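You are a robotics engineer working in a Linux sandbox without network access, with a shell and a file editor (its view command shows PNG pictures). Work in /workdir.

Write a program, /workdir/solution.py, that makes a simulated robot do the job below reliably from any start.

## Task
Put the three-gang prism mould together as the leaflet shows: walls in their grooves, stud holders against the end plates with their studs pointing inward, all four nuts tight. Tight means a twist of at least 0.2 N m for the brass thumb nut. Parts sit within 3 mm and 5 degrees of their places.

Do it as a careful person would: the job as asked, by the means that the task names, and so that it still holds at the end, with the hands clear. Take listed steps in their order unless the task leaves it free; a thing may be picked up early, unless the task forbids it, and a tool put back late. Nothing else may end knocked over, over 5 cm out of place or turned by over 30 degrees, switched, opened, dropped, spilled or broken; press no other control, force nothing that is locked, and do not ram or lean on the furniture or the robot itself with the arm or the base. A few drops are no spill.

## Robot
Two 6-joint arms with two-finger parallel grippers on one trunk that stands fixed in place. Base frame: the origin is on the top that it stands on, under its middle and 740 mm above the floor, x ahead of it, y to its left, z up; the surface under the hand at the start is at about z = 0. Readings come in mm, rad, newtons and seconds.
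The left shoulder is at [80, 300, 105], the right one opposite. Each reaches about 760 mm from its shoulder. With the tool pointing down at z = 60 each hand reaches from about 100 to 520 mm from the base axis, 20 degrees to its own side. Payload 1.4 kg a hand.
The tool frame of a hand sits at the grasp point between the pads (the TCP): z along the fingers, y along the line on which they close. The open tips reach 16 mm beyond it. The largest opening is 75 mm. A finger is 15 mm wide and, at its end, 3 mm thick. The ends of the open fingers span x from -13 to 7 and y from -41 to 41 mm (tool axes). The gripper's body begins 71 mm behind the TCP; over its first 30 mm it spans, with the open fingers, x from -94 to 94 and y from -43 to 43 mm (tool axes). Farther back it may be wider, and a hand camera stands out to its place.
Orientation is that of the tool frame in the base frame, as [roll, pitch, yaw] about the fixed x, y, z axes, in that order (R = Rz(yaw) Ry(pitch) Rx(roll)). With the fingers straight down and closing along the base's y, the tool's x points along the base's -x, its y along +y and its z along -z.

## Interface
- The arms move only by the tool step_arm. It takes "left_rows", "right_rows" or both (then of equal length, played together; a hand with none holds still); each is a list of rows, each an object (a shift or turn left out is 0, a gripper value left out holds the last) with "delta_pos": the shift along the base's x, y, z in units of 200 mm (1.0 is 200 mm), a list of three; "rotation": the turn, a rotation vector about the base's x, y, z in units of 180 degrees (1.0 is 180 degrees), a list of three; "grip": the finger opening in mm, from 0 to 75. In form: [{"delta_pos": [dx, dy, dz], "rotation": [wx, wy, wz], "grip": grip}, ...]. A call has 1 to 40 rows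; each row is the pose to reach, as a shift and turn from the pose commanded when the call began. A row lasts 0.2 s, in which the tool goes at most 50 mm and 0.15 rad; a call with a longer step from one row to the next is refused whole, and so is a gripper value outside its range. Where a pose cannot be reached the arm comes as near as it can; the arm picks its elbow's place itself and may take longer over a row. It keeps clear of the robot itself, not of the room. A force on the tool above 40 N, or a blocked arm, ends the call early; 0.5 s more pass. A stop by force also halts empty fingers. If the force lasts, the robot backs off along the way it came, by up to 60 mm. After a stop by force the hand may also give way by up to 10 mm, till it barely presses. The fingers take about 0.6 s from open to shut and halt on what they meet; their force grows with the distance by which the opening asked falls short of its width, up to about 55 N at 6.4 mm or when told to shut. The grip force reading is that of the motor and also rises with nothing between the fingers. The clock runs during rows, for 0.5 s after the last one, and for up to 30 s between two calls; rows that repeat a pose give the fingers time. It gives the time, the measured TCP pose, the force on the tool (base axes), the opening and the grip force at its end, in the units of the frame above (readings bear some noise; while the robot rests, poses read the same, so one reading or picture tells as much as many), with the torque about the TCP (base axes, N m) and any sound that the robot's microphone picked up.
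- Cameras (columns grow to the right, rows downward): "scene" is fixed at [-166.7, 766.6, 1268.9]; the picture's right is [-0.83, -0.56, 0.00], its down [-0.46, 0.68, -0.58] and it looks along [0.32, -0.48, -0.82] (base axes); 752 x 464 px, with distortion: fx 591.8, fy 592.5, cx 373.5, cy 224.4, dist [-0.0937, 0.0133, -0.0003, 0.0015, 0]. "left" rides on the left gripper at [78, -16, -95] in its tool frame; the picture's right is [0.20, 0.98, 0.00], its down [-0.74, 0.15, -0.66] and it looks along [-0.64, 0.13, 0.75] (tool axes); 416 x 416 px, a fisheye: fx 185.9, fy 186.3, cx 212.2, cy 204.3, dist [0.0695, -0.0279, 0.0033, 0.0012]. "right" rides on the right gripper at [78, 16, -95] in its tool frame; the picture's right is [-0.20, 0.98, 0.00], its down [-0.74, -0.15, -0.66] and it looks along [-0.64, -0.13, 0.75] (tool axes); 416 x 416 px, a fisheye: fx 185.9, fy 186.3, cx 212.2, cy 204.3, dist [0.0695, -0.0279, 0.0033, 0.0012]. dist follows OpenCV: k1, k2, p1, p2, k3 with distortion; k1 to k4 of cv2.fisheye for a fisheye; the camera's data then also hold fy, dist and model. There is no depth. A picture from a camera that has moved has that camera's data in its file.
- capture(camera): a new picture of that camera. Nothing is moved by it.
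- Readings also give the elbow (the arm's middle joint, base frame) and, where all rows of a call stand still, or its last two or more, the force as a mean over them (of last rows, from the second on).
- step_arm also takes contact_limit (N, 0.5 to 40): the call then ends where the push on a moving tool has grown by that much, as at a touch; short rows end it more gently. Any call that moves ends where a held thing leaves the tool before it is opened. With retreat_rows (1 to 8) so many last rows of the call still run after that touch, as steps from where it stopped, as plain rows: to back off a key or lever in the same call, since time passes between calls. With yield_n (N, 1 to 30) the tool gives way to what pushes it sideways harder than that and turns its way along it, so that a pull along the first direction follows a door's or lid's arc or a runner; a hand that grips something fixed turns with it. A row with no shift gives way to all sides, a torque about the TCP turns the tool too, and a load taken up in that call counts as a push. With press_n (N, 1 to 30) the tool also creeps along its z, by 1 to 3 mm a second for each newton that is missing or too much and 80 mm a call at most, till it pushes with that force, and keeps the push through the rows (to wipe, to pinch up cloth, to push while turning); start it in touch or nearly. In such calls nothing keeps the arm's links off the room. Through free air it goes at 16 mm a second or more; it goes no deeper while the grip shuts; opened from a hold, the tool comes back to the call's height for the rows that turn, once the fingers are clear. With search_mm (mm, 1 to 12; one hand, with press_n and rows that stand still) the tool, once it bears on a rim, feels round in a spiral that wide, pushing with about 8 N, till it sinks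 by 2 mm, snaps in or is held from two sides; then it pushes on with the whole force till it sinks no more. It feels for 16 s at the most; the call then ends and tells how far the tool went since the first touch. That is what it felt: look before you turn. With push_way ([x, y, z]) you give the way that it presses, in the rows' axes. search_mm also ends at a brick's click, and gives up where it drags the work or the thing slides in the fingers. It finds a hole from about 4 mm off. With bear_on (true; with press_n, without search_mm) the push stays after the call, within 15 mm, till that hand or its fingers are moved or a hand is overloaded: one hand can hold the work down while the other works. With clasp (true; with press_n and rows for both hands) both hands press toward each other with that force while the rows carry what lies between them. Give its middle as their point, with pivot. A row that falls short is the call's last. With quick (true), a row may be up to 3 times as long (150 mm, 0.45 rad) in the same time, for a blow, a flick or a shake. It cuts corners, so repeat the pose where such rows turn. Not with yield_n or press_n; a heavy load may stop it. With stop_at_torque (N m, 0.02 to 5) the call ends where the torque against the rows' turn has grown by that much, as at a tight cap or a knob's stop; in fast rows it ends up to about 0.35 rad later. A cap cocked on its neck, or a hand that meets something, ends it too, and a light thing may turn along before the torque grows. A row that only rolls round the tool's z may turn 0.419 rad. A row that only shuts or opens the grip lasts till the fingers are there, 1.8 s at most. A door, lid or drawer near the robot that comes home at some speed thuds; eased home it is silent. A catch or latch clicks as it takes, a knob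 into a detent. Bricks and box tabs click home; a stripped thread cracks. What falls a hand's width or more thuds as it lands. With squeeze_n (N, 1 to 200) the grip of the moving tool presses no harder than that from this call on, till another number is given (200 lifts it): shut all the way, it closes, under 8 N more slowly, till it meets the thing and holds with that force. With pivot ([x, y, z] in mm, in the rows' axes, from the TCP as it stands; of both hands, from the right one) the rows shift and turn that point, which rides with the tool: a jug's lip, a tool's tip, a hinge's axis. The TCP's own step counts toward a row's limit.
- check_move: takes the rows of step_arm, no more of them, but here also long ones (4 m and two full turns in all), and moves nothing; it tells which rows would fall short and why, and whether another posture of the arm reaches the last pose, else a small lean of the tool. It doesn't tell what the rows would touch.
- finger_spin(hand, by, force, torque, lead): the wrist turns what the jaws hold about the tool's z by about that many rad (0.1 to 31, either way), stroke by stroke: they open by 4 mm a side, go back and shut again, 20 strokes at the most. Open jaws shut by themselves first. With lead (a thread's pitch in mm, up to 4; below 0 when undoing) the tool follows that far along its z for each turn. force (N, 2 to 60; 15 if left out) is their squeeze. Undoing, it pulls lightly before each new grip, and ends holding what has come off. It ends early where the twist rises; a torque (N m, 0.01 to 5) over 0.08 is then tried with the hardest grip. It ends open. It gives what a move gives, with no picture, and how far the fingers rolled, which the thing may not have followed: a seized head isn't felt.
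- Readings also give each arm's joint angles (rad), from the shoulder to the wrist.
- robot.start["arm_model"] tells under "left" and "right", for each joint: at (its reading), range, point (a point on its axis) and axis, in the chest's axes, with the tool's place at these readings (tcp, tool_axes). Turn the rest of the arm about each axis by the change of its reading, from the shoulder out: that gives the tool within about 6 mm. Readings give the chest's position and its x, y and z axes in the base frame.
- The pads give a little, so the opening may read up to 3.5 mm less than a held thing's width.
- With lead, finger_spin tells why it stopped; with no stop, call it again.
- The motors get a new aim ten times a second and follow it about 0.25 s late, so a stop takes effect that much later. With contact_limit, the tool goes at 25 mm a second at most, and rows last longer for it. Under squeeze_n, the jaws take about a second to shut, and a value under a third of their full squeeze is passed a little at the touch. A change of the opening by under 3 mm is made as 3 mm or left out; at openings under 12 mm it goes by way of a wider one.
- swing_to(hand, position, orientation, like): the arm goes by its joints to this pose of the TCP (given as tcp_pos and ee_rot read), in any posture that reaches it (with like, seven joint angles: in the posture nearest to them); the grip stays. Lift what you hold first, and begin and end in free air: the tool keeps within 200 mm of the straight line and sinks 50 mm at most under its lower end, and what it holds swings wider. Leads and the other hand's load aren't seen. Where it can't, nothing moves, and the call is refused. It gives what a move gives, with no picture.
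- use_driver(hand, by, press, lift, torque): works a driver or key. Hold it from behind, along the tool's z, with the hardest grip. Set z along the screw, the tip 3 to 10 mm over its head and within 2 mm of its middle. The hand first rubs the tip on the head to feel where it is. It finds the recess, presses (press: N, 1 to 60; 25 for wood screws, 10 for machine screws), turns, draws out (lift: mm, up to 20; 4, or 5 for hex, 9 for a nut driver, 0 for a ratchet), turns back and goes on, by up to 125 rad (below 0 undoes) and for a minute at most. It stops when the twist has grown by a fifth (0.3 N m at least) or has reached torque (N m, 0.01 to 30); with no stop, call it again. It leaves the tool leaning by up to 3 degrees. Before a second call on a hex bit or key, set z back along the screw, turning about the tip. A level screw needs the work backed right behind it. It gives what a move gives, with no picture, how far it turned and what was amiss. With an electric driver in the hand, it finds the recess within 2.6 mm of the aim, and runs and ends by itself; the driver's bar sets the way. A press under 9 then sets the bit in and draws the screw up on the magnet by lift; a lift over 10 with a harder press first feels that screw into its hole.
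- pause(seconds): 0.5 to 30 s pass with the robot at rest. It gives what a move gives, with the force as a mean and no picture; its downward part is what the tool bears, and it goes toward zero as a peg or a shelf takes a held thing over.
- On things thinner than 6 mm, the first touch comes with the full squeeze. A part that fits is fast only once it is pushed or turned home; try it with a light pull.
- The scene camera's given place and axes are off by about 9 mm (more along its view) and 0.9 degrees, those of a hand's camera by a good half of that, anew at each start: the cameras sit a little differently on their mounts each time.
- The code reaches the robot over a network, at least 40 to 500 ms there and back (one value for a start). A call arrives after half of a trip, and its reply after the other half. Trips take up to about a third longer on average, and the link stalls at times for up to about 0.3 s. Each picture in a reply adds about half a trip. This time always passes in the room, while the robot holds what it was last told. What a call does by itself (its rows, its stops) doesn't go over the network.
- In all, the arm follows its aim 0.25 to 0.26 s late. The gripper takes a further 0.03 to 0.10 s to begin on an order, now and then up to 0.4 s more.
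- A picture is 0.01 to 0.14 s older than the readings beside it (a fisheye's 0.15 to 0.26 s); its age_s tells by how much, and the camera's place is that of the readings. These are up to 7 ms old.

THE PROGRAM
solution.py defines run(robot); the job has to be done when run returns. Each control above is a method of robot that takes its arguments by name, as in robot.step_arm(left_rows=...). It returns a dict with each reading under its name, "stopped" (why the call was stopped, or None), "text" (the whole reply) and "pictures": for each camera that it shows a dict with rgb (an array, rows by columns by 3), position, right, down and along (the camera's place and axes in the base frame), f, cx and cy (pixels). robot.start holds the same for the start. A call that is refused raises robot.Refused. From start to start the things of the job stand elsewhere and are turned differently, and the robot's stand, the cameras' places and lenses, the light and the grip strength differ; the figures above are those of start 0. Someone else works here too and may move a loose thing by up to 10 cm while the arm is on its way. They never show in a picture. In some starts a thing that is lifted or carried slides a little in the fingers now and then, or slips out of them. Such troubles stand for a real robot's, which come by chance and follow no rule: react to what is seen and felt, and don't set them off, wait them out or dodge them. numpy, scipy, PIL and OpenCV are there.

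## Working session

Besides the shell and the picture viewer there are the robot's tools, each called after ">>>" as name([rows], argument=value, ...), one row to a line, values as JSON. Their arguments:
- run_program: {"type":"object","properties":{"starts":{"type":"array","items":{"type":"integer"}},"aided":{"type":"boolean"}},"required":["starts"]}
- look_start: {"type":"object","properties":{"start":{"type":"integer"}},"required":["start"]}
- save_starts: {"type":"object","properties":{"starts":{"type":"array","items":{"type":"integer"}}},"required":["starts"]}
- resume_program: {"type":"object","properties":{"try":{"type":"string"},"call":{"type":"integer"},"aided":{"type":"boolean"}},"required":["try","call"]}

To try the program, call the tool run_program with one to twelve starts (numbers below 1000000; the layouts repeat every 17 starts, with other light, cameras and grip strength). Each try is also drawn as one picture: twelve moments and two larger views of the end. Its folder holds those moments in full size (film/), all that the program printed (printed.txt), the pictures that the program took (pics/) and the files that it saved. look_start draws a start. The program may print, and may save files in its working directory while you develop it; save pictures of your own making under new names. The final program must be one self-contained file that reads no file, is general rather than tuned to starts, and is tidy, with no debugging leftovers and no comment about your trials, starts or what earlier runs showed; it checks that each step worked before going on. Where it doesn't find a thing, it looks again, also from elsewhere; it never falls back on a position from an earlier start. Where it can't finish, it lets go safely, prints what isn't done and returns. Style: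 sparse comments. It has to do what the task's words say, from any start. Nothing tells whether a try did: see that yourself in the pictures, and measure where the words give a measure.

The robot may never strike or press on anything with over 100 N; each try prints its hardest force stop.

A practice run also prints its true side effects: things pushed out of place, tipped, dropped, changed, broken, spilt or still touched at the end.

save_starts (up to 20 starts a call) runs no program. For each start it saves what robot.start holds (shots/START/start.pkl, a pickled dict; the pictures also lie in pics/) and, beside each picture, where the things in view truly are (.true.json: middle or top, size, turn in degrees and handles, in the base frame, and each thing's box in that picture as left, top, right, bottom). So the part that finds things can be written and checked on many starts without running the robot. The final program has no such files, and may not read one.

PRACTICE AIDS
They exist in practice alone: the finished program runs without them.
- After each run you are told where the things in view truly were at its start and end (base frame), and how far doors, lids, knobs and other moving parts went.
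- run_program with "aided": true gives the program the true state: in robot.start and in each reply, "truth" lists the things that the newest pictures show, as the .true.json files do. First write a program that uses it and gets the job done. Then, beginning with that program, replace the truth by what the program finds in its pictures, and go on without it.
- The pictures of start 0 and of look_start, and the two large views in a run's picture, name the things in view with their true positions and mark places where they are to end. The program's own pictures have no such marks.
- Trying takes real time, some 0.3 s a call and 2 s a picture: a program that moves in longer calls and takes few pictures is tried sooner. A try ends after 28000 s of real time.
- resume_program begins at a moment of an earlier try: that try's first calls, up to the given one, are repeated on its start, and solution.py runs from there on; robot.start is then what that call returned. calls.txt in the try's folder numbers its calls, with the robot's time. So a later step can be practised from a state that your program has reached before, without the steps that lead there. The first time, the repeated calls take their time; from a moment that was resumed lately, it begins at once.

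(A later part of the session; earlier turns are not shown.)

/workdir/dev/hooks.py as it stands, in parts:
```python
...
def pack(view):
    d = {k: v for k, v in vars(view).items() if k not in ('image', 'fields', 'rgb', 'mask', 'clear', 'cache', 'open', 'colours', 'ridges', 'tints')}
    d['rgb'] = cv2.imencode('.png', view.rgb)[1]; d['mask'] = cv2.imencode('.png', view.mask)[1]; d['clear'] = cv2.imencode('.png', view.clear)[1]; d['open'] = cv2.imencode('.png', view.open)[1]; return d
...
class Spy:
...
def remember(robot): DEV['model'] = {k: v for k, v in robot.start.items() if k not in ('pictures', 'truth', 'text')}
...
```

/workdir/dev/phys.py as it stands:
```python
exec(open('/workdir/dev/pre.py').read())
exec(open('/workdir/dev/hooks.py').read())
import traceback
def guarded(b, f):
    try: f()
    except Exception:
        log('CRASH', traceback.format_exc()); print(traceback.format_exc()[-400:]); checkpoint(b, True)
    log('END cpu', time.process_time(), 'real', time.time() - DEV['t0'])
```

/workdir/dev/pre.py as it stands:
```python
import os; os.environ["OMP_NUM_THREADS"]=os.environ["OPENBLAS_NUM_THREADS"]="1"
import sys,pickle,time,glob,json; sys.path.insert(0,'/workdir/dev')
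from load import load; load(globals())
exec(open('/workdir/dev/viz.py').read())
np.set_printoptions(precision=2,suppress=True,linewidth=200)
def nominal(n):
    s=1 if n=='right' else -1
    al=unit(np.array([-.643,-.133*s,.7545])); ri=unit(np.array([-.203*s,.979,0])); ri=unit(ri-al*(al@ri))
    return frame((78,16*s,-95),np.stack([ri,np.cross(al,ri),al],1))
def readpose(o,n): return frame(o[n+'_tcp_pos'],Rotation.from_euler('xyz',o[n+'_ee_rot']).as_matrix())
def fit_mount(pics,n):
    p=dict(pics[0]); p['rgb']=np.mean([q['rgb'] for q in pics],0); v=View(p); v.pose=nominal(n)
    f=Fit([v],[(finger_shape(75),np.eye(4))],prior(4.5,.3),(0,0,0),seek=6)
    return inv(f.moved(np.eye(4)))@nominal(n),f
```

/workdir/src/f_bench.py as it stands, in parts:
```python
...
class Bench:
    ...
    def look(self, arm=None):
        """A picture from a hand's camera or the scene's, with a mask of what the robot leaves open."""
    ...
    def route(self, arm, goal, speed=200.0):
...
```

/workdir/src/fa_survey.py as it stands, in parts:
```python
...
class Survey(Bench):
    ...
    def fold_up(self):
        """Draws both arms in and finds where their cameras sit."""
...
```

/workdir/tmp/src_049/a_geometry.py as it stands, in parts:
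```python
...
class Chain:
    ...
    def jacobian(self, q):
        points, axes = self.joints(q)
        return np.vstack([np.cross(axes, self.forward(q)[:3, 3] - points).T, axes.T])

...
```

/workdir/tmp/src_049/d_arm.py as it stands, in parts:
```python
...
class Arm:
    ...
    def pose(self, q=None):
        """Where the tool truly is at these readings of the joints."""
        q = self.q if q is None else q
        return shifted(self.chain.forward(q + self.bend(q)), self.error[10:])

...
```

```bash
cd /workdir; cat runs/049_start76/log.txt | cut -c1-230 | grep -v "route" | head -80; ls runs/049_start76/dbg | head -50
```

```text
[2 2s] mount left [ 6.24  4.18 -4.04] 0.98
[5 7s] mount right [ 1.12 -5.15 -0.48] 1.00
[9 12s] leaflet [(0.34, 740.0, -308.0), (0.25, 538.0, 100.0), (0.25, 639.0, 171.0), (0.2, 550.0, 99.0)]
[9 12s] base [(0.43, 545.0, 14.0), (0.4, 561.0, -9.0), (0.36, 593.0, 20.0), (0.34, 565.0, -12.0)]
[12 19s] leaflet [(0.34, 740.0, -308.0), (0.28, 763.0, -278.0), (0.25, 538.0, 100.0), (0.25, 639.0, 171.0)]
[12 19s] base [(0.43, 545.0, 14.0), (0.4, 561.0, -9.0), (0.39, 531.0, -2.0), (0.36, 593.0, 20.0)]
[15 24s] leaflet [(0.34, 740.0, -308.0), (0.3, 746.0, -307.0), (0.28, 763.0, -278.0), (0.25, 538.0, 100.0)]
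[15 24s] base [(0.43, 545.0, 14.0), (0.4, 561.0, -9.0), (0.39, 531.0, -2.0), (0.36, 593.0, 20.0)]
[19 33s] base [(0.43, 99, 455.0, -208.0, 42.0), (0.45, 107, 455.0, -240.0, 0.0), (0.39, 105, 470.0, -229.0, -0.0)]
[22 44s] base [(0.37, 131, 473.0, -376.0, 133.0), (0.42, 72, 413.0, -335.0, 85.0), (0.22, 82, 413.0, -375.0, 110.0)]
[25 54s] base [(0.4, 73, 372.0, -280.0, -16.0), (0.38, 80, 396.0, -277.0, -16.0), (0.46, 143, 537.0, -232.0, 46.0)]
[28 64s] base [(0.42, 128, 473.0, -297.0, 98.0), (0.5, 96, 445.0, -354.0, 82.0), (0.4, 93, 438.0, -360.0, 70.0)]
[31 76s] base [(0.51, 134, 489.0, -255.0, 74.0), (0.52, 132, 496.0, -256.0, 79.0), (0.44, 86, 512.0, -207.0, 44.0)]
[34 87s] base [(0.38, 118, 635.0, -317.0, 113.0), (0.23, 131, 458.0, -388.0, 72.0), (0.15, 152, 467.0, -243.0, 167.0)]
[34 87s] TROUBLE the base plate is not to be seen
[36 91s] mount left [ 6.29  4.28 -4.07] 1.00
[39 96s] mount right [ 1.15 -5.15 -0.55] 1.00
[43 99s] leaflet [(0.34, 748.0, -305.0), (0.28, 590.0, 111.0), (0.22, 480.0, 16.0), (0.06, 95.0, -269.0)]
[43 99s] base [(0.45, 544.0, 10.0), (0.4, 560.0, 10.0), (0.4, 561.0, -9.0), (0.4, 557.0, -18.0)]
[46 106s] leaflet [(0.34, 748.0, -305.0), (0.33, 754.0, -302.0), (0.28, 590.0, 111.0), (0.22, 480.0, 16.0)]
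[46 106s] base [(0.45, 544.0, 10.0), (0.4, 560.0, 10.0), (0.4, 561.0, -9.0), (0.4, 557.0, -18.0)]
[49 112s] leaflet [(0.34, 748.0, -305.0), (0.34, 741.0, -309.0), (0.33, 754.0, -302.0), (0.28, 590.0, 111.0)]
[49 112s] base [(0.45, 544.0, 10.0), (0.4, 560.0, 10.0), (0.4, 561.0, -9.0), (0.4, 557.0, -18.0)]
[53 120s] base [(0.47, 79, 429.0, -218.0, -18.0), (0.55, 132, 497.0, -253.0, 93.0), (0.38, 126, 464.0, -241.0, -6.0)]
[56 130s] base [(0.39, 100, 413.0, -378.0, 88.0), (0.54, 92, 444.0, -333.0, 106.0), (0.41, 149, 469.0, -323.0, 104.0)]
[59 140s] base [(0.54, 83, 440.0, -215.0, 10.0), (0.48, 86, 443.0, -210.0, 25.0), (0.35, 125, 467.0, -225.0, 0.0)]
[62 149s] base [(0.08, 150, 567.0, -349.0, 120.0), (0.42, 104, 427.0, -221.0, 159.0), (0.18, 126, 593.0, -152.0, 51.0)]
[65 158s] base [(0.46, 85, 445.0, -205.0, 33.0), (0.48, 85, 439.0, -211.0, 18.0), (0.4, 122, 473.0, -210.0, 36.0)]
[68 167s] base [(0.18, 191, 522.0, -327.0, 106.0), (0.14, 136, 509.0, -200.0, 152.0), (0.18, 140, 514.0, -341.0, 85.0)]
[68 167s] TROUBLE the base plate is not to be seen
[70 172s] mount left [ 6.19  4.22 -3.97] 1.00
[73 176s] mount right [ 1.14 -5.14 -0.55] 0.99
[77 179s] leaflet [(0.32, 750.0, -267.0), (0.23, 434.0, 22.0), (0.17, 530.0, 75.0), (0.04, 626.0, 322.0)]
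[77 179s] base [(0.45, 543.0, 1.0), (0.42, 555.0, -12.0), (0.39, 555.0, -5.0), (0.34, 577.0, -19.0)]
[80 187s] leaflet [(0.34, 745.0, -316.0), (0.32, 750.0, -267.0), (0.23, 434.0, 22.0), (0.19, 475.0, 63.0)]
[80 187s] base [(0.45, 543.0, 1.0), (0.42, 555.0, -12.0), (0.39, 555.0, -5.0), (0.38, 486.0, -13.0)]
[83 192s] leaflet [(0.34, 745.0, -316.0), (0.33, 753.0, -314.0), (0.32, 750.0, -267.0), (0.31, -230.0, 241.0)]
[83 192s] base [(0.46, 530.0, -3.0), (0.45, 543.0, 1.0), (0.42, 555.0, -12.0), (0.41, 560.0, -25.0)]
[87 201s] base [(0.38, 100, 465.0, -246.0, -8.0), (0.46, 76, 440.0, -220.0, -7.0), (0.42, 170, 520.0, -316.0, 92.0)]
[90 210s] base [(0.33, 109, 567.0, -281.0, 86.0), (0.34, 118, 648.0, -313.0, 100.0), (0.31, 147, 506.0, -385.0, 28.0)]
[93 222s] base [(0.49, 111, 433.0, -232.0, 4.0), (0.49, 139, 452.0, -258.0, -2.0), (0.52, 159, 536.0, -340.0, 73.0)]
[96 233s] base [(0.23, 127, 623.0, -321.0, 123.0), (0.24, 118, 540.0, -294.0, 134.0), (0.26, 163, 447.0, -360.0, 51.0)]
[99 242s] base [(0.44, 103, 463.0, -239.0, 19.0), (0.38, 127, 459.0, -273.0, -15.0), (0.36, 156, 546.0, -251.0, 38.0)]
[102 252s] base [(0.26, 134, 524.0, -285.0, 117.0), (0.39, 117, 424.0, -341.0, 85.0), (0.18, 111, 434.0, -329.0, 77.0)]
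[102 252s] TROUBLE the base plate is not to be seen
[104 259s] END cpu 18.44 real 251.43
0009_first.jpg
0009_first.pkl
0012_first.jpg
0012_first.pkl
0015_first.jpg
0015_first.pkl
0019_first.jpg
0019_first.pkl
0022_first.jpg
0022_first.pkl
0025_first.jpg
0025_first.pkl
0028_first.jpg
0028_first.pkl
0031_first.jpg
0031_first.pkl
0034_first.jpg
0034_first.pkl
0043_first.jpg
0043_first.pkl
0046_first.jpg
0046_first.pkl
0049_first.jpg
0049_first.pkl
0053_first.jpg
0053_first.pkl
0056_first.jpg
0056_first.pkl
0059_first.jpg
0059_first.pkl
0062_first.jpg
0062_first.pkl
0065_first.jpg
0065_first.pkl
0068_first.jpg
0068_first.pkl
0077_first.jpg
0077_first.pkl
0080_first.jpg
0080_first.pkl
0083_first.jpg
0083_first.pkl
0087_first.jpg
0087_first.pkl
0090_first.jpg
0090_first.pkl
0093_first.jpg
0093_first.pkl
0096_first.jpg
0096_first.pkl
```

View /workdir/runs/049_start76/film.png

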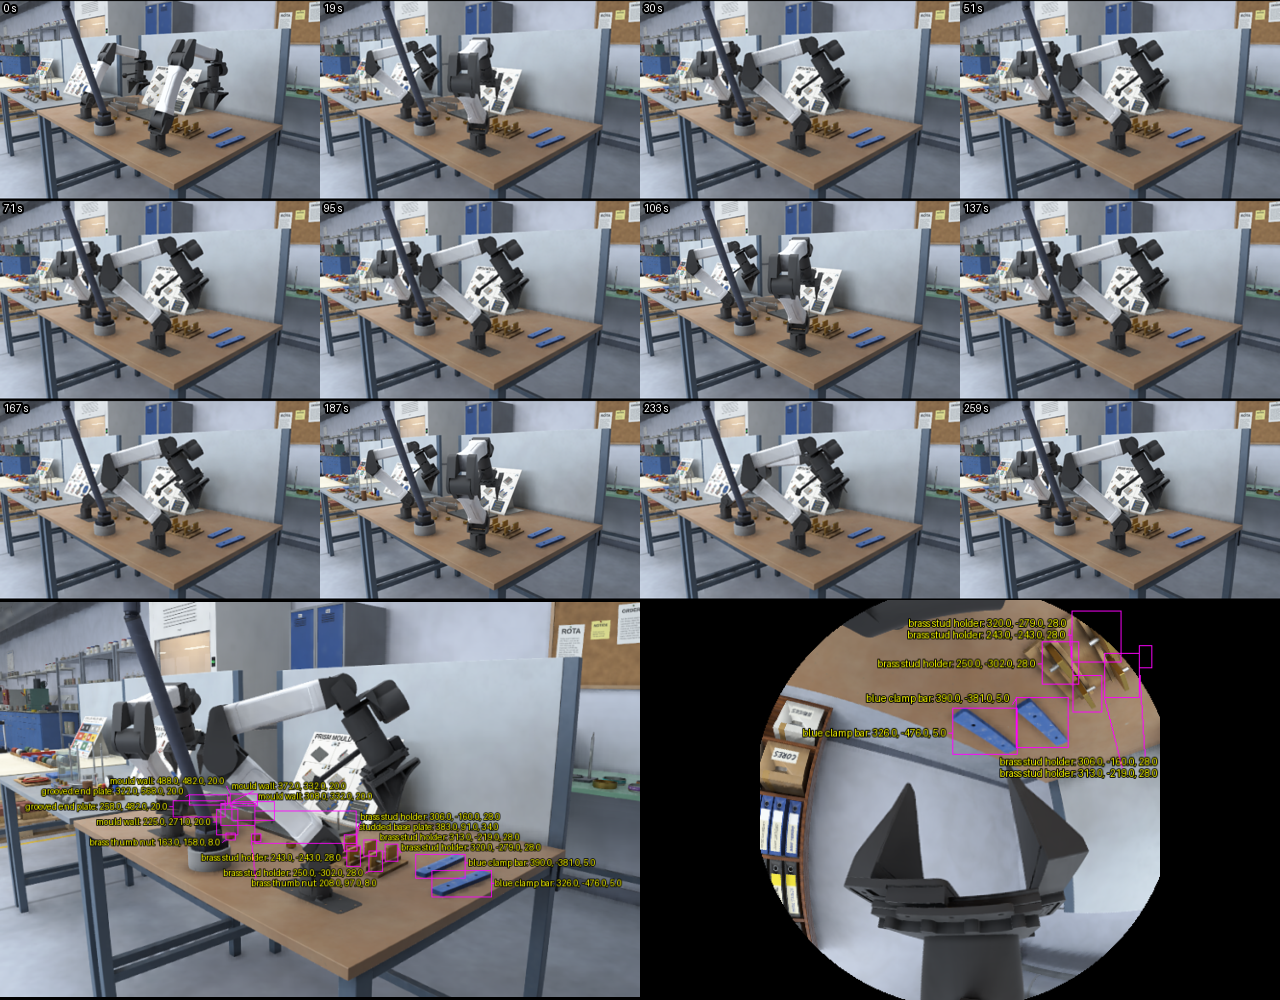

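View /workdir/runs/049_start76/dbg/0009_first.jpg

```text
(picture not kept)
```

```bash
cd /workdir; for d in runs/049_* runs/043_* runs/036_*; do echo $d $(grep -E "\] (leaflet|base) \[\(" $d/log.txt | head -2 | cut -c8-75 | tr '\n' ' ') $(grep -cE "\] leaflet \[\(" $d/log.txt); done; ls shots | wc -l; ls shots | tr '\n' ' '
```

```text
runs/049_start120 leaflet [(0.29, 533.0, -42.0), (0.22, 396.0, -26.0), (0.2, 569.0, - base [(0.35, 411.0, 149.0), (0.33, 413.0, 152.0), (0.2, 410.0, 151. 3
runs/049_start76 leaflet [(0.34, 740.0, -308.0), (0.25, 538.0, 100.0), (0.25, 639.0, base [(0.43, 545.0, 14.0), (0.4, 561.0, -9.0), (0.36, 593.0, 20.0), 9
runs/049_start77 leaflet [(0.36, 528.0, 79.0), (0.1, 591.0, -70.0), (0.08, 413.0, 13 base [(0.3, 558.0, 168.0), (0.29, 558.0, 168.0), (0.19, 559.0, 104. 3
runs/049_start78 leaflet [(0.6, 600.0, -34.0), (0.36, 596.0, -178.0), (0.25, 691.0, base [(0.67, 369.0, -27.0), (0.66, 369.0, -27.0), (0.5, 608.0, 52.0 1
runs/049_start79 leaflet [(0.66, 594.0, -32.0), (0.36, 599.0, -176.0), (0.34, 597.0, base [(0.8, 381.0, -57.0), (0.8, 381.0, -57.0), (0.4, 402.0, -84.0) 1
runs/049_start80 leaflet [(0.68, 603.0, -27.0), (0.14, 661.0, -146.0), (0.1, -68.0, base [(0.74, 394.0, -23.0), (0.74, 394.0, -23.0), (0.33, 398.0, 3.0 1
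runs/049_start81 leaflet [(0.53, 579.0, 17.0), (0.3, 580.0, 158.0), (0.16, 765.0, 12 base [(0.52, 337.0, -36.0), (0.52, 337.0, -37.0), (0.38, 311.0, -14 1
runs/049_start82 leaflet [(0.6, 552.0, -109.0), (0.42, 545.0, 32.0), (0.33, 796.0, 2 base [(0.46, 323.0, -52.0), (0.4, 336.0, -74.0), (0.39, 337.0, -104 1
runs/049_start83 leaflet [(0.71, 604.0, -112.0), (0.43, 595.0, 31.0), (0.4, 605.0, - base [(0.67, 349.0, -49.0), (0.66, 349.0, -49.0), (0.35, 598.0, -28 1
runs/049_start84 leaflet [(0.62, 597.0, -32.0), (0.38, 604.0, -178.0), (0.14, 439.0, base [(0.66, 364.0, -59.0), (0.66, 364.0, -60.0), (0.48, 617.0, 52. 1
runs/049_start85 leaflet [(0.65, 588.0, -65.0), (0.38, 587.0, -210.0), (0.35, 585.0, base [(0.77, 379.0, -34.0), (0.77, 379.0, -34.0), (0.45, 592.0, 22. 1
runs/049_start87 leaflet [(0.71, 601.0, -119.0), (0.4, 612.0, -264.0), (0.36, 590.0, base [(0.8, 374.0, -26.0), (0.8, 374.0, -26.0), (0.43, 603.0, -31.0 1
runs/043_start103 leaflet [(0.87, 500.0, -51.0), (0.49, 384.0, -146.0), (0.31, 566.0, base [(0.69, 377.0, 136.0), (0.69, 375.0, 137.0), (0.45, 431.0, -16 1
runs/043_start64 leaflet [(0.34, 717.0, -72.0), (0.31, 773.0, 173.0), (0.28, 599.0, base [(0.39, 461.0, -22.0), (0.39, 460.0, -22.0), (0.36, 411.0, -9. 3
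runs/043_start65 leaflet [(0.64, 584.0, -133.0), (0.44, 434.0, -28.0), (0.29, 593.0, base [(0.83, 358.0, -79.0), (0.83, 358.0, -79.0), (0.41, 381.0, -50 1
runs/043_start66 leaflet [(0.56, 599.0, -116.0), (0.14, 649.0, -238.0), (0.09, 449.0 base [(0.37, 626.0, -22.0), (0.35, 639.0, 3.0), (0.31, 620.0, 103.0 3
runs/043_start68 leaflet [(0.6, 634.0, -93.0), (0.29, 850.0, 365.0), (0.28, 626.0, - base [(0.46, 399.0, -42.0), (0.3, 615.0, -221.0), (0.29, 417.0, -71 1
runs/043_start70 leaflet [(0.56, 602.0, -98.0), (0.4, 613.0, -246.0), (0.31, 589.0, base [(0.8, 366.0, -9.0), (0.8, 366.0, -9.0), (0.52, 608.0, -11.0), 1
runs/043_start71 leaflet [(0.71, 609.0, -64.0), (0.43, 602.0, -208.0), (0.39, 613.0, base [(0.73, 388.0, -72.0), (0.72, 388.0, -71.0), (0.34, 597.0, -13 1
runs/043_start72 leaflet [(0.74, 525.0, -89.0), (0.44, 767.0, 285.0), (0.41, 521.0, base [(0.69, 320.0, -47.0), (0.69, 320.0, -47.0), (0.37, 583.0, -1. 1
runs/043_start73 leaflet [(0.48, 648.0, 58.0), (0.26, 821.0, -334.0), (0.11, 771.0, base [(0.37, 295.0, 292.0), (0.31, 414.0, 291.0), (0.25, 140.0, 308 3
runs/043_start74 leaflet [(0.62, 581.0, -189.0), (0.38, 747.0, -251.0), (0.27, 590.0 base [(0.33, 378.0, -123.0), (0.32, 378.0, -123.0), (0.31, 573.0, - 2
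runs/043_start75 leaflet [(0.57, 594.0, -20.0), (0.29, 811.0, 387.0), (0.17, 732.0, base [(0.64, 378.0, -35.0), (0.64, 378.0, -35.0), (0.43, 585.0, 65. 1
runs/043_start86 leaflet [(0.63, 525.0, -52.0), (0.17, 722.0, -460.0), (0.13, 775.0, base [(0.74, 418.0, 142.0), (0.74, 418.0, 142.0), (0.38, 623.0, -24 1
runs/036_start50 leaflet [(0.7, 638.0, 14.0), (0.38, 637.0, -126.0), (0.37, 482.0, - base [(0.57, 396.0, -13.0), (0.56, 397.0, -13.0), (0.41, 371.0, 10. 1
runs/036_start51 leaflet [(0.5, 601.0, -89.0), (0.38, 602.0, -235.0), (0.31, 608.0, base [(0.81, 392.0, -52.0), (0.81, 392.0, -52.0), (0.39, 400.0, -80 1
runs/036_start52 leaflet [(0.65, 516.0, -49.0), (0.36, 407.0, -145.0), (0.13, 622.0, base [(0.67, 407.0, 140.0), (0.67, 407.0, 141.0), (0.47, 432.0, 147 1
runs/036_start53 leaflet [(0.6, 590.0, -118.0), (0.39, 602.0, -262.0), (0.32, 576.0, base [(0.74, 361.0, -28.0), (0.73, 361.0, -28.0), (0.45, 588.0, -31 1
runs/036_start54 leaflet [(0.76, 605.0, -65.0), (0.26, 816.0, 258.0), (0.08, 668.0, base [(0.45, 383.0, -76.0), (0.44, 384.0, -78.0), (0.24, 401.0, -50 1
runs/036_start55 leaflet [(0.65, 518.0, -119.0), (0.39, 526.0, -264.0), (0.36, 517.0 base [(0.83, 311.0, -77.0), (0.83, 311.0, -77.0), (0.58, 653.0, 3.0 1
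runs/036_start56 leaflet [(0.68, 605.0, -2.0), (0.33, 609.0, 143.0), (0.2, 659.0, -3 base [(0.8, 373.0, -42.0), (0.8, 373.0, -42.0), (0.44, 401.0, -66.0 1
runs/036_start57 leaflet [(0.54, 588.0, -172.0), (0.34, 583.0, -29.0), (0.27, 591.0, base [(0.59, 383.0, -109.0), (0.54, 385.0, -110.0), (0.43, 406.0, - 1
runs/036_start58 leaflet [(0.67, 591.0, -16.0), (0.41, 600.0, -161.0), (0.37, 585.0, base [(0.83, 379.0, -44.0), (0.83, 379.0, -44.0), (0.37, 607.0, -87 1
runs/036_start59 leaflet [(0.89, 596.0, 144.0), (0.47, 607.0, 281.0), (0.36, 458.0, base [(0.61, 383.0, 85.0), (0.61, 383.0, 85.0), (0.27, 628.0, 38.0) 1
runs/036_start60 leaflet [(0.57, 534.0, 37.0), (0.44, 810.0, 389.0), (0.35, 810.0, 2 base [(0.55, 303.0, -19.0), (0.55, 303.0, -19.0), (0.44, 531.0, 123 1
runs/036_start61 leaflet [(0.63, 594.0, -35.0), (0.36, 599.0, 107.0), (0.32, 702.0, base [(0.75, 368.0, -30.0), (0.75, 368.0, -30.0), (0.51, 625.0, 55. 1
17
0 1 10 11 12 13 14 15 16 2 3 4 5 6 7 8 9 
```

```bash
cd /workdir; cat > solution.py <<'EOF'
exec(open('/workdir/dev/phys.py').read())
def run(robot):
    remember(robot); b = Job(Spy(robot))
    def go():
        b.fold_up()
        out=[]
        for pan,pitch,scene in ((1,0,1),(-0.7,0,1),(-0.7,0.35,0),(-1.3,0.35,0),(0.2,0,1)):
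            for arm in b.arms:
                q=arm.home*(pan,1,1,1,1,1); q[3]+=pitch*np.sign(arm.chain.jacobian(q)[0,3])
                b.route(arm,q)
            if scene: out.append(dict(pan=pan,pitch=pitch,name='scene',view=pack(b.look())))
            if pan<0:
                for arm in b.arms: out.append(dict(pan=pan,pitch=pitch,name=arm.name,view=pack(b.look(arm)),tool=arm.pose()))
        pickle.dump(dict(views=out,truth=robot.start.get('truth')),open('boot.pkl','wb'))
    guarded(b, go)
EOF
```

```text
(no output)
```

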